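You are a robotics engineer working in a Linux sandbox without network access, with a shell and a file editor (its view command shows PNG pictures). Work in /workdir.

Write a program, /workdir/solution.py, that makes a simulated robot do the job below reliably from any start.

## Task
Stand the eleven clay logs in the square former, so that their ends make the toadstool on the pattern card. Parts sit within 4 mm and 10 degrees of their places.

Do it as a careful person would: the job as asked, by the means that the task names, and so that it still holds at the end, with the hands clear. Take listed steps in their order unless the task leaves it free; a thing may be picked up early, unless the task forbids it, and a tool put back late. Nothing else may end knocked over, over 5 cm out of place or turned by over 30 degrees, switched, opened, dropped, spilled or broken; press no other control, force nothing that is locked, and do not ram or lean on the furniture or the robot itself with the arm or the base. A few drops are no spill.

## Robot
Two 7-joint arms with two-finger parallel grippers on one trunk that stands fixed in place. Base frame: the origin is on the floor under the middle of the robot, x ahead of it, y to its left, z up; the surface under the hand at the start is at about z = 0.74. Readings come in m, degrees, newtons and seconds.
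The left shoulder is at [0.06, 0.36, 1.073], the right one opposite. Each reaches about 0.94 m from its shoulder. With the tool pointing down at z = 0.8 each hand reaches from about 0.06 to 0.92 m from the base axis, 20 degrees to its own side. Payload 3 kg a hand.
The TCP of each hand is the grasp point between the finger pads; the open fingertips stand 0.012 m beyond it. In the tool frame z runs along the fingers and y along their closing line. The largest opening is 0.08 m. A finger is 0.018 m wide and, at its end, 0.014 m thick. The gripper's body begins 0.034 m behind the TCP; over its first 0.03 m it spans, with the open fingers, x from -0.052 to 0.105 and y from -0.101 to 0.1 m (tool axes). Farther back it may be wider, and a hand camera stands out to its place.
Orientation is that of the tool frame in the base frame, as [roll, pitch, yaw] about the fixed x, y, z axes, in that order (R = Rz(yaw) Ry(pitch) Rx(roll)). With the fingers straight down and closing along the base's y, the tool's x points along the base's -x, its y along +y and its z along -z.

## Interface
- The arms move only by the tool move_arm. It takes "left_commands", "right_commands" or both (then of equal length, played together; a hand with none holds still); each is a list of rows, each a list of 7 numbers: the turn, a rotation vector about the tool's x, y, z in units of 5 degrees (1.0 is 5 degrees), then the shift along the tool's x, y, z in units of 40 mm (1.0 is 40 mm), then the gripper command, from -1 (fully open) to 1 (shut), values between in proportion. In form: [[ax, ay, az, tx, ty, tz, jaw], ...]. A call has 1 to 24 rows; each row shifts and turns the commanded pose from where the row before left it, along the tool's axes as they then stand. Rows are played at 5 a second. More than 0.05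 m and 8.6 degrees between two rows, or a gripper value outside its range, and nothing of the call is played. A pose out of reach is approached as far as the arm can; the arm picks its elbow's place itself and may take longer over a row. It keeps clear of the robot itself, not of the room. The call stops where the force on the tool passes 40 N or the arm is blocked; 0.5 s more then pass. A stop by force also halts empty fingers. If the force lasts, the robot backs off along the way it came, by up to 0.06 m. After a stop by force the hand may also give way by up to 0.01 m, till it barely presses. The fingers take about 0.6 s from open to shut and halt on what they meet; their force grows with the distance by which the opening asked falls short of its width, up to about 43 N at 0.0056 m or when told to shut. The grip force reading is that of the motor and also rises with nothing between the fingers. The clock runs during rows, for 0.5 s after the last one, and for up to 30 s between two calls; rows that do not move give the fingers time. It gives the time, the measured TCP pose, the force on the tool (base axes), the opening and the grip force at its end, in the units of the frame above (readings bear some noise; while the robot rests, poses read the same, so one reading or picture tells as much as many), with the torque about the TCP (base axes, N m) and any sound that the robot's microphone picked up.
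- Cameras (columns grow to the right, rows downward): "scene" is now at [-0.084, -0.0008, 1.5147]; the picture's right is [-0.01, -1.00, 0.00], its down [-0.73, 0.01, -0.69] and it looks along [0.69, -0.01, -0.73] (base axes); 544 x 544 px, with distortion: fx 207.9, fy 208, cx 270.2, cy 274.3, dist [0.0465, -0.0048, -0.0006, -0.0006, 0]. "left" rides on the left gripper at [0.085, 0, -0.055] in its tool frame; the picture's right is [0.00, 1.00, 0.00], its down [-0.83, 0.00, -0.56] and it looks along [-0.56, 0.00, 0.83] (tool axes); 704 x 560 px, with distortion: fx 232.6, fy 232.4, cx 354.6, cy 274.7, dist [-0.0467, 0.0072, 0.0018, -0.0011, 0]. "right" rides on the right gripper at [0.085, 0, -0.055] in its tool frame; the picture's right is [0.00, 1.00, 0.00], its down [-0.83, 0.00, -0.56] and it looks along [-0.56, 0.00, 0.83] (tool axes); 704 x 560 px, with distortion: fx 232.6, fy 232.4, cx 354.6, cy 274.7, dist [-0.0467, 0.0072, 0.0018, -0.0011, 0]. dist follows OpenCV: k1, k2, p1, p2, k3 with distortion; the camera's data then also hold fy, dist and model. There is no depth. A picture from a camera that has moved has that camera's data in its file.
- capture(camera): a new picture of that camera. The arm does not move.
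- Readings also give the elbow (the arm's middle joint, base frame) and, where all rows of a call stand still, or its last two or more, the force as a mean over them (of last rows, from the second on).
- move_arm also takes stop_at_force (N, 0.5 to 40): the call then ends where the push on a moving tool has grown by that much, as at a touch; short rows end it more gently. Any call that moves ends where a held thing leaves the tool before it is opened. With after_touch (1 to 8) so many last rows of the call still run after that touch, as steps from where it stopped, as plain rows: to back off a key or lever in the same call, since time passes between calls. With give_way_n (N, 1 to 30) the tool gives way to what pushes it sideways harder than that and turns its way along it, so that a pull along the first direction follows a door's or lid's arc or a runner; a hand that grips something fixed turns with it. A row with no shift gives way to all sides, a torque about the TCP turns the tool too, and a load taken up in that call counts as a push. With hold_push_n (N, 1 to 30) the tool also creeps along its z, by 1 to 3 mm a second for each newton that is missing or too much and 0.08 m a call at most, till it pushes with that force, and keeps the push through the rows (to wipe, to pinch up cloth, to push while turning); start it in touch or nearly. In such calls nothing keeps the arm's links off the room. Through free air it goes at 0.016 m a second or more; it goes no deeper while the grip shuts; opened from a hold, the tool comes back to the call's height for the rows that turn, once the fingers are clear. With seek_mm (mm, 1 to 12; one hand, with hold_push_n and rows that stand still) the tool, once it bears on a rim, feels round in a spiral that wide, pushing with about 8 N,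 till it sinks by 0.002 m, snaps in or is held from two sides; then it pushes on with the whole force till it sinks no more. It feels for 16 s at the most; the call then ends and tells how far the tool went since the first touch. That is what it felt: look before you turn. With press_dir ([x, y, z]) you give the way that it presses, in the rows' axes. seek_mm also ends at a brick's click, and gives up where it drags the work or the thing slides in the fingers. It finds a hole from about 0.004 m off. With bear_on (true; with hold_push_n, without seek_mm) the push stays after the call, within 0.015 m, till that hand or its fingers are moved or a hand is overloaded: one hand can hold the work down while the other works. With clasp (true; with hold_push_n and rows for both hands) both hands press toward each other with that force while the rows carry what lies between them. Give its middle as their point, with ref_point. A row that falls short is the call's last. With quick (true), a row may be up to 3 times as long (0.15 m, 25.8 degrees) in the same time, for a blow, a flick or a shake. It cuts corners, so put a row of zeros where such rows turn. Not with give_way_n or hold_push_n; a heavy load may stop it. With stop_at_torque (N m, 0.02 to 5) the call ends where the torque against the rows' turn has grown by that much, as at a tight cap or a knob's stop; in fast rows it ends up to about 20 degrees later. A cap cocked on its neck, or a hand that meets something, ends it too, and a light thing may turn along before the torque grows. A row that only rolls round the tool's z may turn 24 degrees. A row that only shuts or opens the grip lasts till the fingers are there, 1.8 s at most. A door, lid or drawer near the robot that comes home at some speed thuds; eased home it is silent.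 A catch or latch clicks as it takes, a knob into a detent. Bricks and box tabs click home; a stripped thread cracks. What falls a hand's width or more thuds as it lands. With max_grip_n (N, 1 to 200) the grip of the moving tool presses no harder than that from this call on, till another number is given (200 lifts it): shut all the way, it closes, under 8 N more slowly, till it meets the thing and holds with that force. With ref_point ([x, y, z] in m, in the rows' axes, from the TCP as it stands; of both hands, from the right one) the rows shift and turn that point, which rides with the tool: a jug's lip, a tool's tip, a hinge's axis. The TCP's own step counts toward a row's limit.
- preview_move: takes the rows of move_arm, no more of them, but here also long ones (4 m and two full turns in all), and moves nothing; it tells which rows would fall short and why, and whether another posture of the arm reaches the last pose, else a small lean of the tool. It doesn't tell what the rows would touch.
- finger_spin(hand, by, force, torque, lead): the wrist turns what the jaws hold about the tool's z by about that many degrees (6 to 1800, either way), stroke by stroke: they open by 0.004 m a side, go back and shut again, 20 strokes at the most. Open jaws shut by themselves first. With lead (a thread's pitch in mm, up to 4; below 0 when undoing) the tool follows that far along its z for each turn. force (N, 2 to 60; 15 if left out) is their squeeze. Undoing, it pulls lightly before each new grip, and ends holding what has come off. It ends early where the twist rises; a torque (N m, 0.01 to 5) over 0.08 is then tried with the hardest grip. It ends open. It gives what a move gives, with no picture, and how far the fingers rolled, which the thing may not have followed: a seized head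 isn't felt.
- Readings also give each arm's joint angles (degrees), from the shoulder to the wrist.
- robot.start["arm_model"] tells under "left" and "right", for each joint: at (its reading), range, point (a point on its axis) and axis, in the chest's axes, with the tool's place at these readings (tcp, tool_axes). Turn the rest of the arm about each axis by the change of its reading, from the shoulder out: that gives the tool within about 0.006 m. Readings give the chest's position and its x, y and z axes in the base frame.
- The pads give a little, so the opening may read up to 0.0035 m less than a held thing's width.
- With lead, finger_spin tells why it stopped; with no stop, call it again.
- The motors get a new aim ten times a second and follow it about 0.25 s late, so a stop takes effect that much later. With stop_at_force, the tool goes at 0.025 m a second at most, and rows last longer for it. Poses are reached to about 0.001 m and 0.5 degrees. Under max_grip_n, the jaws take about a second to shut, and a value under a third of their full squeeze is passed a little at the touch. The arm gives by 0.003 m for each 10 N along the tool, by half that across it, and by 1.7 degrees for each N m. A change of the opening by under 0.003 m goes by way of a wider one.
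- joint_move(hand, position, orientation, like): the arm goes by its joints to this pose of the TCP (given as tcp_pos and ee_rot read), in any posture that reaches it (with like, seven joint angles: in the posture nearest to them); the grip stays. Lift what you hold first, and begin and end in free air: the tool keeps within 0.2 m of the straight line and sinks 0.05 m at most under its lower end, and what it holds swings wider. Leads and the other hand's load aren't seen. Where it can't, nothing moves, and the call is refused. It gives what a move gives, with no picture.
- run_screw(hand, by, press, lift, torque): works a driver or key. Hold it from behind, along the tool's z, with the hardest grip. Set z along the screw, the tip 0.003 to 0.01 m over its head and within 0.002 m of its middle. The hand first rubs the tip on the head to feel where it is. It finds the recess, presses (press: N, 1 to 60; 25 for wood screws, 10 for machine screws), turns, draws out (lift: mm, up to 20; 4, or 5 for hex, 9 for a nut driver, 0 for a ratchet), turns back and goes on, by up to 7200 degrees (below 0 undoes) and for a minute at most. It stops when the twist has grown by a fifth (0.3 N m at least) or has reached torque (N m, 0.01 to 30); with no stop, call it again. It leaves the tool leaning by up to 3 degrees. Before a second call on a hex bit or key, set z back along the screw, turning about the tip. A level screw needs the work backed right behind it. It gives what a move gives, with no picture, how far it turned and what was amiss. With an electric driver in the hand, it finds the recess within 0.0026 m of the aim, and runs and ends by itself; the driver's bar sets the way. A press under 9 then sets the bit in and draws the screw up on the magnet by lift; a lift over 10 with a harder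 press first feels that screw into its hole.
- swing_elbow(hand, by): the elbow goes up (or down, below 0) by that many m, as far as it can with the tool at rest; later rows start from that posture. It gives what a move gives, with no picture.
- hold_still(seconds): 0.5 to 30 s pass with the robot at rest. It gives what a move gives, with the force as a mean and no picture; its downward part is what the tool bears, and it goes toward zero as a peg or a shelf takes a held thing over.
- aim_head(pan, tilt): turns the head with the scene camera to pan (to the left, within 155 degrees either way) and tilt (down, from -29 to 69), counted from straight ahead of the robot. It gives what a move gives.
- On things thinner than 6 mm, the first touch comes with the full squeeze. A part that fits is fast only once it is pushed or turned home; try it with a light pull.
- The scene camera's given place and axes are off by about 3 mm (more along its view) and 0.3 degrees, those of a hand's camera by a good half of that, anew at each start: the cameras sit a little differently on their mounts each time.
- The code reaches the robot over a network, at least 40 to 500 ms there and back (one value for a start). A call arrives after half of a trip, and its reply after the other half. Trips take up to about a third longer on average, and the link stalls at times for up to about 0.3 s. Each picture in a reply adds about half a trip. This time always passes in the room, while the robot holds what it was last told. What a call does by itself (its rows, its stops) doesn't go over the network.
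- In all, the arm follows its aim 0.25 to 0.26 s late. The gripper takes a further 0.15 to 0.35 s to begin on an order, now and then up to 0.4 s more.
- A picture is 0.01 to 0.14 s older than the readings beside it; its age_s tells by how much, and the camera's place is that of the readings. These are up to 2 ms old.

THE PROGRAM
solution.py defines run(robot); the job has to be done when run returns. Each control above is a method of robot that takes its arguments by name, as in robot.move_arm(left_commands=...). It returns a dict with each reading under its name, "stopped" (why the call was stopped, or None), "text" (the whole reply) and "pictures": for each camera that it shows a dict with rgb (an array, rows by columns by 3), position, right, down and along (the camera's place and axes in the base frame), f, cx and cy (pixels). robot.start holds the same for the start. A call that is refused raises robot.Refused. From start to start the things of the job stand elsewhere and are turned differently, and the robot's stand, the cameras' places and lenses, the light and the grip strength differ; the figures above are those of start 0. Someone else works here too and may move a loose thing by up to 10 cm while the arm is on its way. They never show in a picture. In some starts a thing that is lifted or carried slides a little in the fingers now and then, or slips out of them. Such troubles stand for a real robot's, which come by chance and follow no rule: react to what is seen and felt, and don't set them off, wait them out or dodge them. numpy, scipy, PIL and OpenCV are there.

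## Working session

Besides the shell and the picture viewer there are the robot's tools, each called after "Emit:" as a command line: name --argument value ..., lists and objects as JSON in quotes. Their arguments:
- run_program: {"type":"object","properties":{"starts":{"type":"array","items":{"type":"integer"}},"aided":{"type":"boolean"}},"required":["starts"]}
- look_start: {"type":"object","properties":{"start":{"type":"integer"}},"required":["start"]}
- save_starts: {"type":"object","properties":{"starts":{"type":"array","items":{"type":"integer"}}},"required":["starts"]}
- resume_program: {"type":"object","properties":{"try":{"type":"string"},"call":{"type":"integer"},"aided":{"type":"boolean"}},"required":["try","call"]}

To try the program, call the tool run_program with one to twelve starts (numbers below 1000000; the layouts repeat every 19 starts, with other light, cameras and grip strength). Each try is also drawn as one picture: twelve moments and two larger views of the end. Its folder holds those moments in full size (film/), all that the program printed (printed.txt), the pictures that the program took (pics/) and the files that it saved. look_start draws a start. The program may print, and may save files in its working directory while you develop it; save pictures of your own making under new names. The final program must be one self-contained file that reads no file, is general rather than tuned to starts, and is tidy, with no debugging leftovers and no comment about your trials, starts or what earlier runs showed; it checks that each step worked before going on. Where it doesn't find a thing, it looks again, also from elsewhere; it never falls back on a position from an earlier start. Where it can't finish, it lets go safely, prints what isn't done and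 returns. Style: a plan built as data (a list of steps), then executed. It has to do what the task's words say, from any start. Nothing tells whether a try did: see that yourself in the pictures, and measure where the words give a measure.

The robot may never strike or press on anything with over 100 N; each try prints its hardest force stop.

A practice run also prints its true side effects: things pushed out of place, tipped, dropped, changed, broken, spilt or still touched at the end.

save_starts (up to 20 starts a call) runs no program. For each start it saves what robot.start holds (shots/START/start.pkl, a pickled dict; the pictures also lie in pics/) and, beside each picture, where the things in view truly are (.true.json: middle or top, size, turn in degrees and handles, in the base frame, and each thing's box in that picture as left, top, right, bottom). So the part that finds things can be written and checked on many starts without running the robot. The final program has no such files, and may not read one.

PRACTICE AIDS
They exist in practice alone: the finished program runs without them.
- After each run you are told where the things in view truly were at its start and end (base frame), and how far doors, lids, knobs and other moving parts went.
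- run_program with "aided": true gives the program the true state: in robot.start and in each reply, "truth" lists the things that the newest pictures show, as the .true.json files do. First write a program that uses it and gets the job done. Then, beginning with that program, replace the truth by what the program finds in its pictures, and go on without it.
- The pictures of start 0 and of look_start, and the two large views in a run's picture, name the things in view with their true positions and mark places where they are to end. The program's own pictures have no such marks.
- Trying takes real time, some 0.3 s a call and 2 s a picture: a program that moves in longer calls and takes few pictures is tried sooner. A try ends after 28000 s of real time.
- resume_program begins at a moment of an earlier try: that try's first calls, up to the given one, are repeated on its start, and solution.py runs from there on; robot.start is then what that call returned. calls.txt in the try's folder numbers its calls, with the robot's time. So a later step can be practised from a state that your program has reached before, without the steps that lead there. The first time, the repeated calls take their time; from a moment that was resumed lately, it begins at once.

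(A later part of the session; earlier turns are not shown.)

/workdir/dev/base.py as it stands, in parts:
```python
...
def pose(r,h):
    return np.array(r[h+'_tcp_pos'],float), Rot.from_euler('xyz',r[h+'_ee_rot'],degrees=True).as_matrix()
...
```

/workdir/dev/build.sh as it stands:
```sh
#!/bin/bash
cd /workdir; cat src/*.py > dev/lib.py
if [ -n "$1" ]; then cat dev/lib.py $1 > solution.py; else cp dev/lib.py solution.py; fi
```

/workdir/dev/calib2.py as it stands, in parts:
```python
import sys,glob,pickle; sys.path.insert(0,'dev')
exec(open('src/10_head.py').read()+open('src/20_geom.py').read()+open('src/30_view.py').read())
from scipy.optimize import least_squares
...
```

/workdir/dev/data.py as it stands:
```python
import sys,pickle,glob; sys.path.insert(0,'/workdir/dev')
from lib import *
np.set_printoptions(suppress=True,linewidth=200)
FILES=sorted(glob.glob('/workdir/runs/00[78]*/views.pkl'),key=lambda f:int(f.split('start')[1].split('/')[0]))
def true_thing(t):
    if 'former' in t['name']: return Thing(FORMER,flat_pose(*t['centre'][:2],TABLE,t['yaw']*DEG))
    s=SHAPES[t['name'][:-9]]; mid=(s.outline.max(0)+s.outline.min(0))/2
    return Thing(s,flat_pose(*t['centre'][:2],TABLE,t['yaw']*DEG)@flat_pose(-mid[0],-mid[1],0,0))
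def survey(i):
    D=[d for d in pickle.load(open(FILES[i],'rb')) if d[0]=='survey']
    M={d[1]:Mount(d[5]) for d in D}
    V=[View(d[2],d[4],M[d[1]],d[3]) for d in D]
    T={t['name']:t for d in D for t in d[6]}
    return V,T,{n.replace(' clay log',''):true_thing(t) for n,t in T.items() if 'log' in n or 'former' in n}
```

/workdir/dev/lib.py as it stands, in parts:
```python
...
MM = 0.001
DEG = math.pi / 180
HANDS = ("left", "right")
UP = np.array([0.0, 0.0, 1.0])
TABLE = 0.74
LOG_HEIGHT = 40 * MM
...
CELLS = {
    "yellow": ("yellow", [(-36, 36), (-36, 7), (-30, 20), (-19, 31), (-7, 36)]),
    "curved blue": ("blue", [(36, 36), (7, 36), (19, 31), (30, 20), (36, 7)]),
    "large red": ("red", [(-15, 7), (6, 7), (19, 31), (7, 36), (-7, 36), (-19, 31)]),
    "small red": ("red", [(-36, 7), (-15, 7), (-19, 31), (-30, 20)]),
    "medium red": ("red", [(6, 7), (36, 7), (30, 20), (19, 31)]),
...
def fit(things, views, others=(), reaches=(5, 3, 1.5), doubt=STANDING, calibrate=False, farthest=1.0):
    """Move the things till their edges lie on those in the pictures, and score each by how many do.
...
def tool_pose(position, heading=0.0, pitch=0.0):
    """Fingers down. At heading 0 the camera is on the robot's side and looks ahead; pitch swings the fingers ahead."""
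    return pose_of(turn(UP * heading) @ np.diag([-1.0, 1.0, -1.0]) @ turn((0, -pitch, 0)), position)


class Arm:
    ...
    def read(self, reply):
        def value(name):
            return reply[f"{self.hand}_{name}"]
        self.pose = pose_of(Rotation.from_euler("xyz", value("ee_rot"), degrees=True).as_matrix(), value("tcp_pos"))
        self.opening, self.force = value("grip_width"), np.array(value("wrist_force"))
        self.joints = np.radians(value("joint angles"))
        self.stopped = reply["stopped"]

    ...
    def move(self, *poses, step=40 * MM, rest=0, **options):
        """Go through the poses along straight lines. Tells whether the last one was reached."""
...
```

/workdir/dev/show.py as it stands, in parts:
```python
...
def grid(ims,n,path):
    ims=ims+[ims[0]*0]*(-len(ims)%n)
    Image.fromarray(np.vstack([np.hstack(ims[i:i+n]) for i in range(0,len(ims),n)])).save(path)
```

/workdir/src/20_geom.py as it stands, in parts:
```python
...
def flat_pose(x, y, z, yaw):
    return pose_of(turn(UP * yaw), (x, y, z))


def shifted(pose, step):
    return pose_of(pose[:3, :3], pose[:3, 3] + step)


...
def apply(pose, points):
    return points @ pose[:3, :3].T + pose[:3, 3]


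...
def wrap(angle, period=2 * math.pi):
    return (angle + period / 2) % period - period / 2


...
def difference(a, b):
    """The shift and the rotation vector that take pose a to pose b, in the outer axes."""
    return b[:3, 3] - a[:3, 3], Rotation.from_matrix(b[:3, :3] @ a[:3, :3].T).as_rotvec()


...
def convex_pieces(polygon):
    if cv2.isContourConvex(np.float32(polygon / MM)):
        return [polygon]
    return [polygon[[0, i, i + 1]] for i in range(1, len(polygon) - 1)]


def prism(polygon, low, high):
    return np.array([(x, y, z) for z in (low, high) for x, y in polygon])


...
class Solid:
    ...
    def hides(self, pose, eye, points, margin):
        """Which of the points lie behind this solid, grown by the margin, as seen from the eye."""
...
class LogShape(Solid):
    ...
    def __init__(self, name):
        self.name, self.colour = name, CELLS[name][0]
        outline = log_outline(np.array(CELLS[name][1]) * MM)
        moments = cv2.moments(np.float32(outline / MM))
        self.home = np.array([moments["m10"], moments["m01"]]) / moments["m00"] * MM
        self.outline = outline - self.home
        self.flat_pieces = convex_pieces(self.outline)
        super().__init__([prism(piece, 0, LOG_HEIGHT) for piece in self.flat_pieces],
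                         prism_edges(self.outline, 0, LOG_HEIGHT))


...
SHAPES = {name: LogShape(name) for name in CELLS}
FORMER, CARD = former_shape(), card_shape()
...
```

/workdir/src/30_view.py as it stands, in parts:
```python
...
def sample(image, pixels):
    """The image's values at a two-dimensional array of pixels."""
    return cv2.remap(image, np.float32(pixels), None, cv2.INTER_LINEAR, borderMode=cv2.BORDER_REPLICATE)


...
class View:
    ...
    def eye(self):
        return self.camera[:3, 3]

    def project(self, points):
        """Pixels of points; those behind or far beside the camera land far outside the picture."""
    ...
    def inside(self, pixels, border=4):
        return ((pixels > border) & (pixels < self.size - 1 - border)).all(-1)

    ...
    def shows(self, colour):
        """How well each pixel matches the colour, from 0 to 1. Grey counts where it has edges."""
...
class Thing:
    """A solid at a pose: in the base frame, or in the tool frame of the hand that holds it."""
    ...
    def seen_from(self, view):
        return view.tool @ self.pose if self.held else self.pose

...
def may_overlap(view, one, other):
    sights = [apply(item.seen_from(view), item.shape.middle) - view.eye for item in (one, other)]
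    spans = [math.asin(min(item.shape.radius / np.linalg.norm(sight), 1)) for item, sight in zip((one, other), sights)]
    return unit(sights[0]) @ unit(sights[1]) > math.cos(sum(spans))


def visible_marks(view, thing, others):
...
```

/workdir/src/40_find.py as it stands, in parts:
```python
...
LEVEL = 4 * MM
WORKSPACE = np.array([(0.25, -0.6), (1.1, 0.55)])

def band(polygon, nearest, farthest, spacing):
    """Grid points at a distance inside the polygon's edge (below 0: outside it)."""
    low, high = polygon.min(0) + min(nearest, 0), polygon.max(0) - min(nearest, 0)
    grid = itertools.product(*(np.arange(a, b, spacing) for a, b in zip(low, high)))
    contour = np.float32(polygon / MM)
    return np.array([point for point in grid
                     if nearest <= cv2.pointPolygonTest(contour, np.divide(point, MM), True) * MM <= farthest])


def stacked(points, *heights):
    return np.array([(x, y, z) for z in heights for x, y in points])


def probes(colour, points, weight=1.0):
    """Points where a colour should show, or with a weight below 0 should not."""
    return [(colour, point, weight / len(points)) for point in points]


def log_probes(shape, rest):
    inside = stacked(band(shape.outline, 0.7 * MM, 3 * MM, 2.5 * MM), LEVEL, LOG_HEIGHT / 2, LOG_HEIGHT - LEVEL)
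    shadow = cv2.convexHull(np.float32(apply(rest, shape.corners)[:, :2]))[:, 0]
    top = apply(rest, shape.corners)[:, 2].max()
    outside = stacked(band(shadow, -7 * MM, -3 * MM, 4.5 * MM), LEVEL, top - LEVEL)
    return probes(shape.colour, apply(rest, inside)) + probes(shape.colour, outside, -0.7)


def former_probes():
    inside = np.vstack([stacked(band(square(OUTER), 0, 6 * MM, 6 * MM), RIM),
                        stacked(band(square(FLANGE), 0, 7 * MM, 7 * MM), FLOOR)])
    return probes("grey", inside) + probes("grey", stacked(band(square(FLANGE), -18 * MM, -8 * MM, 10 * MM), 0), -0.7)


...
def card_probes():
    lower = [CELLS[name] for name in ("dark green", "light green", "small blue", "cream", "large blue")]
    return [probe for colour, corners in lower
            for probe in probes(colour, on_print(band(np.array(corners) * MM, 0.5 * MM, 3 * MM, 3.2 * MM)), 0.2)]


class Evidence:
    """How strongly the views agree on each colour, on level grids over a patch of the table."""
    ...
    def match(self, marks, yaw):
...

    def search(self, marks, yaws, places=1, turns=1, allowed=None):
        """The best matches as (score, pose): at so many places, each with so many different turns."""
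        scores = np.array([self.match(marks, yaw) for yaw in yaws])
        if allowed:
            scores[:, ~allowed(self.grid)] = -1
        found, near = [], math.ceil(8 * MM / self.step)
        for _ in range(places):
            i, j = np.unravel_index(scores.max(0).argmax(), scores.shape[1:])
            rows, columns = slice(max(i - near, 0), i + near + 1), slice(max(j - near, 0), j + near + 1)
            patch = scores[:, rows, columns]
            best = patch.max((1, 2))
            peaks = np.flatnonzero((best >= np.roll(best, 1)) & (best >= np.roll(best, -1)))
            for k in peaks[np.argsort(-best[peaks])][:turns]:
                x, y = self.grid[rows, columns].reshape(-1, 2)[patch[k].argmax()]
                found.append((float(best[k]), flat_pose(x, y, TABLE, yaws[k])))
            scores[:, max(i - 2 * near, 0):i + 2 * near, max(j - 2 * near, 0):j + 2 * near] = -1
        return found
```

```bash
cd /workdir; python3 - <<'E'
p='src/40_find.py'; s=open(p).read()
a=s.index('    def search(')
s=s[:a]+'''    def search(self, marks, yaws, count=1, allowed=None):
        """The places that match best, each as its score and a pose for each yaw, the best one first."""
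        scores = np.array([self.match(marks, yaw) for yaw in yaws])
        if allowed:
            scores[:, ~allowed(self.grid)] = -1
        places, near = [], math.ceil(10 * MM / self.step)
        for _ in range(count):
            i, j = np.unravel_index(scores.max(0).argmax(), scores.shape[1:])
            rows, columns = slice(max(i - near, 0), i + near + 1), slice(max(j - near, 0), j + near + 1)
            patch = scores[:, rows, columns].reshape(len(yaws), -1)
            spots = self.grid[rows, columns].reshape(-1, 2)[patch.argmax(1)]
            places.append((patch.max(), [flat_pose(*spots[k], TABLE, yaws[k]) for k in np.argsort(-patch.max(1))]))
            scores[:, max(i - 2 * near, 0):i + 2 * near, max(j - 2 * near, 0):j + 2 * near] = -1
        return places


def angles(stop, step, start=0):
    return np.radians(np.arange(start, stop, step))


def share_seen(view, thing, others):
    return len(visible_marks(view, thing, others).points) / len(thing.shape.points)


def colour_share(thing, views, others):
    """How much of what is visible of a log's body has the log's colour."""
    matches = [[0.0]]
    for view in views:
        points = apply(thing.seen_from(view), thing.shape.core)
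        pixels = view.project(points)
        seen = view.inside(pixels) & (sample(view.clear, pixels[None])[0] > 0.5)
        for item in others:
            if item.shape is not thing.shape and may_overlap(view, item, thing):
                seen &= ~item.shape.hides(item.seen_from(view), view.eye, points, 0)
        matches.append(sample(view.shows(thing.shape.colour), pixels[None])[0][seen])
    return float(np.concatenate(matches).mean())


def best_fit(shape, poses, views, others):
    """Fit a log from each of the poses, in the views that show the place best, and keep the best fit."""
    trials = [Thing(shape, pose) for pose in poses]
    views = sorted(views, key=lambda view: -share_seen(view, trials[0], others)
                   / np.linalg.norm(view.eye - poses[0][:3, 3]))[:3]
    for reaches in ((6, 4, 2.5), (3, 2, 1.5)):
        for trial in trials:
            fit([trial], views, others, reaches)
        trials = sorted(trials, key=lambda trial: -trial.score)[:3]
    trials[0].score *= min(colour_share(trials[0], views, others) / 0.6, 1)
    return trials[0]


def find_logs(names, views, others, area=WORKSPACE, allowed=None):
    """The best reading of the views as these logs, no two in one place."""
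    evidence, found = Evidence(views, area, 3.5 * MM), {}
    for colour in {CELLS[name][0] for name in names}:
        group = [name for name in names if CELLS[name][0] == colour]
        options = [[best_fit(SHAPES[name], poses, views, others)
                    for score, poses in evidence.search(log_probes(SHAPES[name], np.eye(4)), angles(360, 24), len(group) + 2, allowed)
                    if score > 0.3] + [None] for name in group]
        readings = [[log for log in reading if log] for reading in itertools.product(*options)]
        best = max((reading for reading in readings
                    if all(np.linalg.norm(a.pose[:3, 3] - b.pose[:3, 3]) > 12 * MM for a, b in itertools.combinations(reading, 2))),
                   key=lambda reading: sum(log.score - 0.3 for log in reading))
        found.update({log.shape.name: log for log in best})
    return found
'''
s=s.replace('''    inside = stacked(band(shape.outline, 0.7 * MM, 3 * MM, 2.5 * MM), LEVEL, LOG_HEIGHT / 2, LOG_HEIGHT - LEVEL)
''','').replace("apply(rest, inside)","apply(rest, shape.core)")
a=s.index('def band('); b=s.index('def probes(')
moved=s[a:b]; s=s[:a]+s[b:]
open(p,'w').write(s)
p='src/20_geom.py'; s=open(p).read()
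s=s.replace("def prism(",moved+"def prism(",1)
s=s.replace('''    return np.array([(x, y, z) for z in (low, high) for x, y in polygon])''','''    return stacked(polygon, low, high)''')
s=s.replace('''        self.flat_pieces = convex_pieces(self.outline)
''','''        self.flat_pieces = convex_pieces(self.outline)
        self.core = stacked(band(self.outline, 1.2 * MM, 4 * MM, 3 * MM), 4 * MM, 20 * MM, 36 * MM)
''')
open(p,'w').write(s)
E
dev/build.sh; cat > dev/e4.py <<'E'
import sys,time; sys.path.insert(0,'dev')
from data import *
def err(a,b,per=360): s,r=difference(a,b); return round(np.linalg.norm(s)*1e3,1),round(wrap(r[2]/DEG,per))
for i in range(int(sys.argv[1]),19,2):
    V,T,G=survey(i); t0=time.time()
    E=Evidence(V,WORKSPACE,4*MM)
    c=Thing(CARD,E.search(card_probes(),angles(13,2,-12))[0][1][0]); fit([c],V,(),(12,8,5,3))
    front=lambda g:(g-c.pose[:2,3])@c.pose[:2,0]<0
    f=Thing(FORMER,E.search(former_probes(),angles(90,7.5),1,front)[0][1][0]); fit([f],V,(),(12,8,5)); fit([f],V,(),(5,3,1.5),calibrate=True)
    L=find_logs(list(SHAPES),V,[f],allowed=front); s0={n:t.score for n,t in L.items()}
    fit([f,*L.values()],V,(),(4,2.5,1.5),calibrate=True)
    print(i,round(f.score,2),*err(f.pose,G['square cane former'].pose,90),'|',*[f"{s0[n]:.2f}/{L[n].score:.2f}"+('' if e[0]<1.5 and abs(e[1])<4 else f' BAD {n} {e}') if n in L else 'MISSING '+n for n in SHAPES for e in [err(L[n].pose,G[n].pose) if n in L else 0]],round(time.time()-t0,1),flush=True)
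E
export OMP_NUM_THREADS=1; python3 dev/e4.py 0 > /tmp/a & python3 dev/e4.py 1 > /tmp/b; wait; cat /tmp/a /tmp/b | sort -n
```

```text
0 0.66 0.7 0 | 0.89/0.89 0.82/0.82 0.83/0.89 0.83/0.90 0.83/0.88 0.88/0.89 0.88/0.93 0.71/0.71 0.75/0.81 0.84/0.88 0.90/0.90 54.4
1 0.66 0.6 0 | 0.62/0.88 0.61/0.85 0.68/0.86 0.83/0.87 0.77/0.86 0.85/0.91 0.69/0.93 0.71/0.75 0.84/0.87 0.64/0.92 0.78/0.91 59.9
2 0.71 0.5 0 | 0.82/0.85 0.79/0.82 0.83/0.91 0.86/0.89 0.87/0.90 0.80/0.94 0.91/0.90 0.79/0.80 0.93/0.93 0.89/0.92 0.78/0.90 52.3
3 0.62 0.4 0 | 0.72/0.80 0.70/0.83 0.84/0.87 0.84/0.85 0.84/0.87 0.80/0.84 0.77/0.91 0.68/0.76 0.87/0.88 0.88/0.89 0.83/0.88 49.7
4 0.67 0.5 0 | 0.70/0.88 0.83/0.82 0.46/0.47 BAD large red (np.float64(2.5), 175) 0.57/0.88 0.60/0.90 0.61/0.91 0.69/0.91 0.64/0.80 0.83/0.87 0.91/0.92 0.61/0.93 55.0
5 0.64 0.3 0 | 0.84/0.87 0.89/0.89 0.83/0.81 0.87/0.92 0.91/0.91 0.76/0.82 0.83/0.87 0.81/0.87 0.81/0.93 0.88/0.90 0.83/0.90 65.0
6 0.7 0.3 0 | 0.85/0.92 0.80/0.89 0.75/0.85 0.79/0.87 0.85/0.88 0.76/0.82 0.73/0.89 0.79/0.82 0.89/0.90 0.80/0.91 0.85/0.88 66.7
7 0.62 0.7 0 | 0.69/0.84 0.75/0.79 0.81/0.85 0.91/0.87 0.78/0.86 0.83/0.91 0.80/0.90 0.74/0.79 0.84/0.91 0.84/0.91 0.83/0.87 62.4
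8 0.69 0.1 0 | 0.81/0.86 0.81/0.79 0.82/0.91 0.84/0.85 0.71/0.88 0.43/0.84 0.86/0.92 0.81/0.83 0.91/0.93 0.77/0.91 0.89/0.91 54.9
9 0.66 0.2 0 | 0.62/0.83 0.82/0.88 0.80/0.89 0.76/0.90 0.76/0.87 0.63/0.82 0.78/0.88 0.62/0.69 0.77/0.83 0.85/0.90 0.86/0.88 56.7
10 0.63 0.4 -1 | 0.76/0.86 0.89/0.90 0.83/0.84 0.90/0.88 0.88/0.88 0.89/0.89 0.85/0.92 0.69/0.69 0.85/0.85 0.77/0.87 0.85/0.85 52.8
11 0.62 0.5 0 | 0.77/0.81 0.80/0.81 0.70/0.85 0.72/0.83 0.65/0.83 0.86/0.92 0.81/0.91 0.75/0.79 0.74/0.88 0.87/0.91 0.75/0.90 58.6
12 0.63 0.3 0 | 0.68/0.84 0.60/0.78 0.65/0.78 0.92/0.90 0.87/0.87 0.71/0.88 0.65/0.84 0.69/0.74 0.82/0.91 0.87/0.89 0.70/0.90 57.9
13 0.67 0.4 0 | 0.85/0.88 0.84/0.85 0.81/0.87 0.83/0.88 0.78/0.85 0.69/0.91 0.89/0.95 0.78/0.79 0.88/0.92 0.80/0.91 0.86/0.86 57.4
14 0.66 0.4 0 | 0.81/0.88 0.65/0.80 0.62/0.86 0.78/0.92 0.72/0.89 0.56/0.88 0.88/0.92 0.61/0.76 0.60/0.90 0.88/0.92 0.52/0.91 57.6
15 0.66 0.6 0 | 0.79/0.86 0.79/0.85 0.82/0.85 0.72/0.83 0.80/0.86 0.87/0.95 0.81/0.85 0.69/0.70 0.78/0.89 0.74/0.88 0.91/0.94 53.4
16 0.61 0.7 0 | 0.76/0.83 0.62/0.74 0.86/0.83 0.81/0.85 0.78/0.85 0.88/0.88 0.89/0.93 0.66/0.68 0.83/0.92 0.79/0.82 0.89/0.89 54.1
17 0.69 0.4 0 | 0.85/0.91 0.80/0.86 0.82/0.89 0.85/0.91 0.75/0.89 0.86/0.93 0.81/0.94 0.76/0.83 0.74/0.93 0.84/0.93 0.79/0.91 49.9
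18 0.6 0.5 0 | 0.53/0.86 0.47/0.86 0.39/0.89 0.70/0.86 0.52/0.62 BAD medium red (np.float64(1.1), 125) 0.58/0.94 0.48/0.93 0.59/0.75 0.61/0.93 0.55/0.92 0.48/0.67 BAD light green (np.float64(4.3), -180) 43.6
```

```bash
cd /workdir; cat > dev/e5.py <<'E'
import sys,time,cProfile,pstats; sys.path.insert(0,'dev')
from data import *
V,T,G=survey(2)
def go():
    E=Evidence(V,WORKSPACE,4*MM)
    c=Thing(CARD,E.search(card_probes(),angles(13,2,-12))[0][1][0]); fit([c],V,(),(12,8,5,3))
    front=lambda g:(g-c.pose[:2,3])@c.pose[:2,0]<0
    f=Thing(FORMER,E.search(former_probes(),angles(90,7.5),1,front)[0][1][0]); fit([f],V,(),(12,8,5)); fit([f],V,(),(5,3,1.5),calibrate=True)
    L=find_logs(list(SHAPES),V,[f],allowed=front)
cProfile.run('go()','/tmp/p'); pstats.Stats('/tmp/p').sort_stats('cumtime').print_stats(28)
E
OMP_NUM_THREADS=1 python3 dev/e5.py | cut -c1-150 | tail -34
```

```text
   Ordered by: cumulative time
   List reduced from 278 to 28 due to restriction <28>

   ncalls  tottime  percall  cumtime  percall filename:lineno(function)
        1    0.000    0.000   54.964   54.964 {built-in method builtins.exec}
        1    0.000    0.000   54.964   54.964 <string>:1(<module>)
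        1    0.000    0.000   54.963   54.963 /workdir/dev/e5.py:4(go)
        1    0.002    0.002   52.147   52.147 /workdir/dev/lib.py:599(find_logs)
       38    0.017    0.000   48.209    1.269 /workdir/dev/lib.py:586(best_fit)
      687    4.766    0.007   48.160    0.070 /workdir/dev/lib.py:435(fit)
     6444    2.162    0.000   15.443    0.002 /workdir/dev/lib.py:385(visible_marks)
     6137    3.575    0.001   11.821    0.002 /workdir/dev/lib.py:410(measure_edges)
    40008    5.269    0.000   10.819    0.000 /workdir/dev/lib.py:297(project)
     7718    3.556    0.000    6.322    0.001 /workdir/dev/lib.py:169(hides)
       13    0.034    0.003    6.168    0.474 /workdir/dev/lib.py:548(search)
      190    2.696    0.014    6.038    0.032 /workdir/dev/lib.py:539(match)
    12945    0.265    0.000    4.484    0.000 {built-in method builtins.sum}
   222243    4.403    0.000    4.403    0.000 {method 'reduce' of 'numpy.ufunc' objects}
   120340    3.416    0.000    3.416    0.000 /workdir/dev/lib.py:78(apply)
    24548    1.201    0.000    3.321    0.000 /workdir/dev/lib.py:415(<genexpr>)
    19011    0.222    0.000    2.663    0.000 /workdir/dev/lib.py:261(sample)
    20387    0.067    0.000    2.515    0.000 /workdir/dev/lib.py:528(layer)
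    19011    2.440    0.000    2.440    0.000 {remap}
    72581    1.032    0.000    2.119    0.000 /workdir/dev/lib.py:74(inverse)
     6204    0.686    0.000    1.996    0.000 /workdir/dev/lib.py:98(difference)
   199461    0.290    0.000    1.885    0.000 {method 'clip' of 'numpy.ndarray' objects}
```

```bash
cd /workdir; python3 - <<'E'
p='src/40_find.py'; s=open(p).read()
old=s[s.index("    for reaches in ((6, 4, 2.5)"):s.index("    trials[0].score *=")]
s=s.replace(old,'''    for count, reaches in ((1, (7, 4, 2)), (3, (4, 2.5, 1.5))):
        for trial in trials:
            fit([trial], views[:count], others, reaches)
        kinds = []
        for trial in sorted(trials, key=lambda trial: -trial.score):
            if all(np.linalg.norm(difference(trial.pose, kind.pose)[1]) > 10 * DEG for kind in kinds):
                kinds.append(trial)
        trials = kinds[:3]
''')
s=s.replace("angles(360, 24), len(group) + 2, allowed)\n                    if score > 0.3]","angles(360, 24), len(group) + 1, allowed)\n                    if score > 0.35]")
open(p,'w').write(s)
p='dev/e4.py'; s=open(p).read()
s=s.replace("fit([f],V,(),(5,3,1.5),calibrate=True)\n","fit([f],V,(),(5,3,1.5),calibrate=True)\n    L=find_logs(['yellow','brown','cream','dark green','light green'],V,[f],allowed=front); fit([f,*L.values()],V,(),(6,4,2.5,1.5),calibrate=True)\n")
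open(p,'w').write(s)
E
dev/build.sh; export OMP_NUM_THREADS=1; python3 dev/e4.py 0 > /tmp/a & python3 dev/e4.py 1 > /tmp/b; wait; cat /tmp/a /tmp/b | sort -n
```

```text
0 0.66 0.7 0 | 0.90/0.89 0.83/0.82 0.87/0.89 0.88/0.90 0.85/0.88 0.89/0.89 0.90/0.93 0.71/0.71 0.75/0.81 0.88/0.88 0.92/0.90 33.1
1 0.67 0.7 0 | 0.85/0.88 0.84/0.85 0.88/0.86 0.89/0.88 0.86/0.86 0.91/0.91 0.94/0.93 0.82/0.75 0.84/0.87 0.89/0.92 0.87/0.91 35.9
2 0.71 0.5 0 | 0.84/0.85 0.79/0.82 0.91/0.91 0.89/0.89 0.89/0.90 0.92/0.94 0.92/0.90 0.79/0.80 0.94/0.93 0.90/0.92 0.87/0.90 31.2
3 0.62 0.4 0 | 0.82/0.80 0.78/0.83 0.86/0.87 0.87/0.85 0.86/0.87 0.85/0.84 0.89/0.91 0.74/0.76 0.91/0.88 0.92/0.89 0.88/0.88 30.8
4 0.67 0.5 0 | 0.89/0.88 0.84/0.82 0.89/0.91 0.85/0.88 0.87/0.90 0.87/0.91 0.85/0.91 0.82/0.80 0.88/0.86 0.92/0.91 0.93/0.93 31.7
5 0.64 0.3 0 | 0.85/0.87 0.89/0.89 0.82/0.81 0.92/0.92 0.92/0.91 0.81/0.83 0.86/0.87 0.84/0.87 0.93/0.93 0.89/0.90 0.89/0.90 32.2
6 0.7 0.3 0 | 0.91/0.92 0.88/0.89 0.86/0.85 0.88/0.87 0.87/0.88 0.85/0.82 0.87/0.89 0.81/0.82 0.91/0.90 0.92/0.91 0.87/0.88 30.3
7 0.62 0.7 0 | 0.83/0.84 0.82/0.79 0.86/0.85 0.90/0.87 0.83/0.86 0.92/0.91 0.87/0.90 0.77/0.79 0.88/0.91 0.91/0.91 0.87/0.88 30.3
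8 0.69 0.1 0 | 0.85/0.86 0.81/0.79 0.90/0.91 0.86/0.85 0.88/0.88 0.84/0.84 0.90/0.92 0.85/0.83 0.94/0.93 0.91/0.91 0.92/0.91 25.0
9 0.66 0.2 0 | 0.82/0.83 0.86/0.88 0.89/0.89 0.82/0.90 0.82/0.87 0.82/0.82 0.84/0.88 0.71/0.69 0.80/0.83 0.90/0.90 0.89/0.88 24.7
10 0.63 0.4 -1 | 0.86/0.86 0.89/0.89 0.82/0.84 0.90/0.88 0.91/0.88 0.90/0.89 0.89/0.92 0.69/0.69 0.83/0.85 0.87/0.87 0.86/0.85 25.4
11 0.62 0.5 0 | 0.79/0.81 0.78/0.81 0.82/0.85 0.82/0.83 0.82/0.83 0.92/0.92 0.90/0.91 0.81/0.79 0.82/0.88 0.93/0.91 0.91/0.90 26.3
12 0.63 0.3 0 | 0.80/0.84 0.75/0.76 0.76/0.77 0.91/0.90 0.89/0.87 0.87/0.88 0.89/0.84 0.80/0.75 0.94/0.92 0.91/0.88 0.91/0.90 31.3
13 0.67 0.4 0 | 0.90/0.88 0.84/0.85 0.87/0.87 0.83/0.88 0.85/0.85 0.75/0.91 0.94/0.95 0.79/0.79 0.89/0.92 0.88/0.91 0.90/0.86 32.3
14 0.67 0.3 0 | 0.89/0.88 0.79/0.80 0.87/0.86 0.90/0.92 0.88/0.88 0.88/0.88 0.92/0.92 0.70/0.76 0.93/0.90 0.93/0.92 0.91/0.91 34.5
15 0.66 0.6 0 | 0.89/0.87 0.81/0.85 0.82/0.85 0.78/0.83 0.82/0.86 0.94/0.95 0.86/0.85 0.71/0.70 0.86/0.89 0.86/0.88 0.96/0.94 34.9
16 0.61 0.7 0 | 0.77/0.83 0.66/0.74 0.82/0.83 0.84/0.85 0.81/0.85 0.91/0.88 0.93/0.93 0.70/0.68 0.90/0.92 0.80/0.82 0.91/0.89 31.9
17 0.69 0.4 0 | 0.91/0.91 0.83/0.86 0.86/0.89 0.89/0.91 0.88/0.89 0.92/0.93 0.93/0.94 0.82/0.83 0.92/0.93 0.92/0.93 0.90/0.91 35.4
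18 0.6 0.5 0 | 0.88/0.86 0.83/0.86 0.85/0.89 0.90/0.86 0.85/0.89 0.94/0.94 0.93/0.93 0.74/0.75 0.93/0.93 0.90/0.92 0.88/0.88 34.7
```

```bash
cd /workdir; python3 - <<'E'
import sys,json; sys.path.insert(0,'dev')
from data import *
print([survey(i)[1]['square cane former']['yaw'] for i in range(19)])
E
cat > dev/t_touch.py <<'E'

def run(robot):
    A={h:Arm(robot,h) for h in HANDS}
    rng=np.random.default_rng(0)
    for h,s in (('right',-1),('left',1)):
        a=A[h]; o=A['left' if h=='right' else 'right']
        o.move(tool_pose([0.48,-s*0.36,1.0]))
        a.asked_opening=0
        for x,y,hd,p in ((0.40,0.0,0,0),(0.42,s*0.2,90,0),(0.40,s*0.1,0,30)):
            a.move(tool_pose([x,y,0.85],hd*DEG,p*DEG),tool_pose([x,y,0.762],hd*DEG,p*DEG),rest=3)
            P=a.aim; zs=[]
            a.move(shifted(P,-UP*0.016),step=1*MM,stop_at_force=2.0)
            print(h,x,y,hd,p,'stop',a.stopped,np.round(a.pose[:3,3],4),a.force)
            r=robot.hold_still(seconds=1); print(r[h+'_tcp_pos'],r[h+'_wrist_force'])
            a.move(shifted(P,UP*0.08))
        if h=='right':
            r=robot.preview_move(right_commands=a.rows(a.aim,tool_pose([0.95,0,0.8]),count=2)); print(r)
            r=robot.preview_move(right_commands=a.rows(a.aim,tool_pose([0.6,0,0.8]),count=2)); print(r)
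        a.move(tool_pose([0.6,s*0.1,0.88]))
        S=np.array([0.06,s*0.36,1.073])
        for x,y,z,hd,p in ((0.80,0.06,0.87,0,0),(0.80,0.02,0.87,0,0),(0.78,-0.03,0.87,0,0),(0.78,-0.08,0.87,s*-30,15),(0.74,-0.15,0.87,s*-30,20),(0.6,0.1,0.88,0,0),(0.6,0.1,0.88,s*120,0),(0.6,0.1,0.88,0,0),(0.6,0.1,0.88,s*-110,0),(0.6,0.1,0.88,s*-200,0),(0.6,0.1,0.88,s*-200,-40),(0.6,0.1,0.88,s*-110,40),(0.6,0.1,0.88,s*-110,-40),(0.6,0.1,0.88,0,-45),(0.6,0.1,0.88,0,50),(0.6,0.1,0.88,0,0)):
            P=tool_pose([x-0.0,s*y,z],hd*DEG,p*DEG)
            if x>0.7: P=shifted(P,np.array([-0.0,0,0.03]))
            ok=a.move(P,rest=2)
            d=P[:3,3]-0.207*P[:3,2]-S; ax=d@P[:3,2]; rad=d-ax*P[:3,2]; u=P[:3,:3].T@rad
            sh,ro=difference(P,a.pose)
            print(h,x,y,hd,p,ok,a.stopped,'W',round(math.hypot(ax,np.linalg.norm(rad)-0.088),3),'q7est',round(math.atan2(u[1],-u[0])/DEG*-s),np.round(a.joints/DEG).tolist(),np.round(sh*1e3,1),np.round(ro/DEG,1))
E
dev/build.sh dev/t_touch.py
```

```text
[70.0, -118.0, 73.0, 112.0, -92.0, -90.0, -111.0, -70.0, -31.0, -114.0, 101.0, -67.0, 13.0, 154.0, 35.0, -20.0, -113.0, -169.0, 95.0]
```

Emit:
run_program --starts '[15]'

```text
start 15: the program ran to its end; ended at 157 s after 62 calls; force stops 0; side effects: none; picture: runs/009_start15/film.png
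truly, at the start (base frame, m): square cane former middle [0.749, 0.052, 0.756], turned -20.0 degrees; dark green clay log middle [0.547, 0.026, 0.76], turned 176.0 degrees; light green clay log middle [0.679, 0.225, 0.76], turned -22.0 degrees; small blue clay log middle [0.606, 0.186, 0.76], turned -65.0 degrees; cream clay log middle [0.754, -0.073, 0.76], turned -94.0 degrees; large blue clay log middle [0.884, -0.024, 0.76], turned -59.0 degrees; brown clay log middle [0.871, 0.183, 0.76], turned 117.0 degrees; small red clay log middle [0.73, 0.235, 0.76], turned 110.0 degrees; large red clay log middle [0.768, -0.182, 0.76], turned 101.0 degrees; medium red clay log middle [0.815, -0.094, 0.76], turned -40.0 degrees; yellow clay log middle [0.681, -0.093, 0.76], turned -63.0 degrees; curved blue clay log middle [0.771, -0.29, 0.76], turned 143.0 degrees; tiny purple toadstool middle [0.569, 0.362, 0.758], turned -90.0 degrees; stone well middle [0.637, 0.36, 0.75], turned -90.0 degrees; baking pin middle [0.722, -0.385, 0.818], turned -90.0 degrees; tiny yellow toadstool middle [0.582, 0.427, 0.758], turned -90.0 degrees
truly, at the end (base frame, m): square cane former middle [0.749, 0.052, 0.756], turned -20.0 degrees; dark green clay log middle [0.547, 0.026, 0.76], turned 176.0 degrees; light green clay log middle [0.679, 0.225, 0.76], turned -22.0 degrees; small blue clay log middle [0.606, 0.186, 0.76], turned -65.0 degrees; cream clay log middle [0.754, -0.073, 0.76], turned -94.0 degrees; large blue clay log middle [0.884, -0.024, 0.76], turned -59.0 degrees; brown clay log middle [0.871, 0.183, 0.76], turned 117.0 degrees; small red clay log middle [0.73, 0.235, 0.76], turned 110.0 degrees; large red clay log middle [0.768, -0.182, 0.76], turned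 101.0 degrees; medium red clay log middle [0.815, -0.094, 0.76], turned -40.0 degrees; yellow clay log middle [0.681, -0.093, 0.76], turned -63.0 degrees; curved blue clay log middle [0.771, -0.29, 0.76], turned 143.0 degrees; tiny purple toadstool middle [0.569, 0.362, 0.758], turned -90.0 degrees; stone well middle [0.637, 0.36, 0.75], turned -90.0 degrees; blue garden seat middle [0.699, 0.36, 0.755], turned -102.0 degrees; baking pin middle [0.722, -0.385, 0.818], turned -90.0 degrees
 (left hand): the force on the tool changed by as much as was asked; the commanded pose now lies on the row's line, as far along as the tool got [0.4203 0.1997 0.7523] [-0.3 -0.8  0.4]
[0.4203, 0.1997, 0.7523] [0.7, -0.7, 0.2]
left 0.4 0.1 0 30 stop stopped in row 10 (left hand): the force on the tool changed by as much as was asked; the commanded pose now lies on the row's line, as far along as the tool got [0.4    0.0992 0.7551] [ 0.3 -1.  -0.7]
[0.4001, 0.0992, 0.7551] [-0.3, -0.6, 0.2]
left 0.8 0.06 0 0 True None W 0.711 q7est 22 [26.0, 64.0, -9.0, 44.0, 8.0, 73.0, 20.0] [-0.8 -1.5  0.4] [ 0.3 -0.1 -0.2]
left 0.8 0.02 0 0 False None W 0.727 q7est 25 [26.0, 72.0, -8.0, 29.0, 7.0, 80.0, 22.0] [-1.1 17.  -0.8] [ 0.3 -0.2 -0.2]
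left 0.78 -0.03 0 0 False None W 0.732 q7est 28 [26.0, 73.0, -7.0, 26.0, 7.0, 81.0, 23.0] [14.7 56.5 -0.1] [ 0.3 -0.2 -0.2]
left 0.78 -0.08 -30 15 True None W 0.705 q7est 2 [30.0, 62.0, 2.0, 51.0, -2.0, 52.0, 2.0] [0.1 1.3 1.9] [-0.4 -0.1  0.1]
left 0.74 -0.15 -30 20 True None W 0.697 q7est 8 [37.0, 59.0, 0.0, 57.0, -4.0, 44.0, 10.0] [-2.4  1.   1.7] [-0.1  0.2  0.2]
left 0.6 0.1 0 0 True None W 0.512 q7est 26 [30.0, 23.0, -5.0, 117.0, 3.0, 40.0, 24.0] [-1.4  1.3  1.7] [-0.1  0.2  0.3]
left 0.6 0.1 120 0 True None W 0.512 q7est 146 [78.0, 39.0, -55.0, 114.0, 42.0, 50.0, 119.0] [-2.7 -0.2  2.2] [-0.2  0.3  0.2]
left 0.6 0.1 0 0 True None W 0.512 q7est 26 [59.0, 28.0, -35.0, 116.0, 24.0, 43.0, 10.0] [-2.2  0.4  1.9] [-0.4  0.1  0.2]
left 0.6 0.1 -110 0 True None W 0.512 q7est -84 [40.0, 24.0, -15.0, 117.0, 10.0, 40.0, -90.0] [-2.3 -0.1  1.6] [-0.2  0.2  0.2]
left 0.6 0.1 -200 0 True None W 0.512 q7est -174 [27.0, 23.0, -1.0, 117.0, 1.0, 40.0, -175.0] [-2.   0.   1.7] [-0.2  0.2  0.1]
left 0.6 0.1 -200 -40 True None W 0.409 q7est -170 [44.0, 25.0, -19.0, 139.0, -4.0, -23.0, -165.0] [-2.2  0.4  2.7] [-0.3  0.   0. ]
left 0.6 0.1 -110 40 True None W 0.514 q7est -97 [0.0, 28.0, 18.0, 114.0, 43.0, 51.0, -125.0] [-2.5  0.   1.9] [-0.4 -0.   0.2]
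left 0.6 0.1 -110 -40 True None W 0.541 q7est -74 [49.0, 30.0, -16.0, 108.0, -36.0, 59.0, -51.0] [-2.3  0.3  2.6] [-0.4 -0.   0.2]
left 0.6 0.1 0 -45 True None W 0.668 q7est 27 [32.0, 52.0, -18.0, 70.0, 26.0, 105.0, 11.0] [-2.3  0.1  2.2] [-0.2  0.1  0. ]
left 0.6 0.1 0 50 True None W 0.408 q7est 53 [82.0, 42.0, -49.0, 138.0, 16.0, -25.0, 35.0] [-2.6 -0.1  1.7] [-0.4  0.1  0.2]
left 0.6 0.1 0 0 True None W 0.512 q7est 26 [50.0, 25.0, -24.0, 116.0, 16.0, 41.0, 15.0] [-2.4 -0.3  1.9] [-0.1  0.2  0. ]
```

```bash
cd /workdir; head -34 runs/009_start15/printed.txt | cut -c1-700
```

```text
right 0.4 0.0 0 0 stop stopped in row 12 (right hand): the force on the tool changed by as much as was asked; the commanded pose now lies on the row's line, as far along as the tool got [ 4.002e-01 -2.000e-04  7.524e-01] [-0.3  0.3  0.6]
[0.4002, -0.0002, 0.7524] [0.8, -0.2, 0.1]
right 0.42 -0.2 90 0 stop stopped in row 14 (right hand): the force on the tool changed by as much as was asked; the commanded pose now lies on the row's line, as far along as the tool got [ 0.4197 -0.1994  0.7522] [ 0.4 -0.1  0.6]
[0.4193, -0.1995, 0.7522] [0.2, -0.1, 0.2]
right 0.4 -0.1 0 30 stop stopped in row 9 (right hand): the force on the tool changed by as much as was asked; the commanded pose now lies on the row's line, as far along as the tool got [ 0.3996 -0.1     0.7549] [-1.2  0.2  0.2]
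[0.3997, -0.1, 0.7549] [0.9, 0.0, 0.5]
{'stopped': None, 'text': 'right hand would fall short: row 2 (row 2: the arm is stretched; short by 0.138 m and 7.0 degrees; no clear posture reaches the last pose from here)', 'right hand would fall short': 'row 2 (row 2: the arm is stretched; short by 0.138 m and 7.0 degrees; no clear posture reaches the last pose from here)', 'pictures': {}}
{'stopped': None, 'text': 'every row is in reach', 'every row is in reach': '', 'pictures': {}}
right 0.8 0.06 0 0 True None W 0.711 q7est 22 [26.0, 64.0, -9.0, 44.0, 9.0, 73.0, 20.0] [-0.4 -1.1 -3.4] [-0.1  0.2 -0.1]
right 0.8 0.02 0 0 False None W 0.727 q7est 25 [26.0, 72.0, -9.0, 29.0, 8.0, 80.0, 22.0] [ -1.3 -17.6  -2.5] [-0.1  0.1 -0.1]
right 0.78 -0.03 0 0 False None W 0.732 q7est 28 [26.0, 72.0, -7.0, 28.0, 7.0, 80.0, 23.0] [ 14.8 -57.6  -1.9] [-0.1  0.1 -0.1]
right 0.78 -0.08 30 15 True None W 0.705 q7est 2 [31.0, 62.0, 2.0, 50.0, -2.0, 53.0, 2.0] [-1.  -0.9  1.6] [0.  0.1 0. ]
right 0.74 -0.15 30 20 True None W 0.697 q7est 8 [37.0, 60.0, 0.0, 56.0, -4.0, 44.0, 10.0] [-1.8 -0.5  0.4] [-0.   0.1 -0.2]
right 0.6 0.1 0 0 True None W 0.512 q7est 26 [30.0, 24.0, -4.0, 117.0, 3.0, 40.0, 24.0] [-0.8  0.2 -2.3] [0.1 0.  0.1]
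right 0.6 0.1 -120 0 True None W 0.512 q7est 146 [77.0, 38.0, -54.0, 114.0, 42.0, 49.0, 119.0] [-0.4 -0.1  0.4] [ 0.2 -0.1 -0.1]
right 0.6 0.1 0 0 True None W 0.512 q7est 26 [58.0, 28.0, -33.0, 116.0, 22.0, 42.0, 11.0] [-1.  -0.8 -1.6] [0.  0.  0.1]
right 0.6 0.1 110 0 True None W 0.512 q7est -84 [39.0, 24.0, -14.0, 117.0, 9.0, 40.0, -90.0] [-0.6 -1.   0.1] [0.  0.2 0. ]
right 0.6 0.1 200 0 True None W 0.512 q7est -174 [24.0, 24.0, 2.0, 117.0, -1.0, 40.0, -174.0] [-0.8 -0.8 -0.8] [ 0.2 -0.   0.2]
right 0.6 0.1 200 -40 True None W 0.409 q7est -170 [44.0, 26.0, -19.0, 138.0, -5.0, -23.0, -165.0] [ 0.2 -1.1 -0.6] [ 0.2 -0.1  0.1]
right 0.6 0.1 110 40 True None W 0.514 q7est -97 [-1.0, 28.0, 19.0, 114.0, 42.0, 50.0, -125.0] [-0.7  0.   0. ] [ 0.3 -0.2  0.2]
right 0.6 0.1 110 -40 True None W 0.541 q7est -74 [49.0, 31.0, -15.0, 108.0, -36.0, 59.0, -51.0] [ 0.4 -0.9 -0.6] [ 0.3 -0.2  0.3]
right 0.6 0.1 0 -45 True None W 0.668 q7est 27 [32.0, 52.0, -17.0, 70.0, 25.0, 104.0, 12.0] [-0.1 -1.1 -0.7] [ 0.1 -0.2  0.2]
right 0.6 0.1 0 50 True None W 0.408 q7est 53 [81.0, 42.0, -47.0, 138.0, 18.0, -25.0, 33.0] [-1.  -0.1 -0.3] [ 0.  -0.1  0.3]
right 0.6 0.1 0 0 True None W 0.512 q7est 26 [49.0, 26.0, -23.0, 117.0, 15.0, 40.0, 15.0] [-1.  -0.7 -1.1] [ 0.1 -0.3  0.1]
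left 0.4 0.0 0 0 stop stopped in row 12 (left hand): the force on the tool changed by as much as was asked; the commanded pose now lies on the row's line, as far along as the tool got [0.3997 0.0018 0.7525] [0.4 0.6 0.4]
[0.3998, 0.0018, 0.7525] [0.6, 0.4, 0.1]
left 0.42 0.2 90 0 stop stopped in row 13 (left hand): the force on the tool changed by as much as was asked; the commanded pose now lies on the row's line, as far along as the tool got [0.4203 0.1997 0.7523] [-0.3 -0.8  0.4]
[0.4203, 0.1997, 0.7523] [0.7, -0.7, 0.2]
left 0.4 0.1 0 30 stop stopped in row 10 (left hand): the force on the tool changed by as much as was asked; the commanded pose now lies on the row's line, as far along as the tool got [0.4    0.0992 0.7551] [ 0.3 -1.  -0.7]
[0.4001, 0.0992, 0.7551] [-0.3, -0.6, 0.2]
left 0.8 0.06 0 0 True None W 0.711 q7est 22 [26.0, 64.0, -9.0, 44.0, 8.0, 73.0, 20.0] [-0.8 -1.5  0.4] [ 0.3 -0.1 -0.2]
left 0.8 0.02 0 0 False None W 0.727 q7est 25 [26.0, 72.0, -8.0, 29.0, 7.0, 80.0, 22.0] [-1.1 17.  -0.8] [ 0.3 -0.2 -0.2]
left 0.78 -0.03 0 0 False None W 0.732 q7est 28 [26.0, 73.0, -7.0, 26.0, 7.0, 81.0, 23.0] [14.7 56.5 -0.1] [ 0.3 -0.2 -0.2]
left 0.78 -0.08 -30 15 True None W 0.705 q7est 2 [30.0, 62.0, 2.0, 51.0, -2.0, 52.0, 2.0] [0.1 1.3 1.9] [-0.4 -0.1  0.1]
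```

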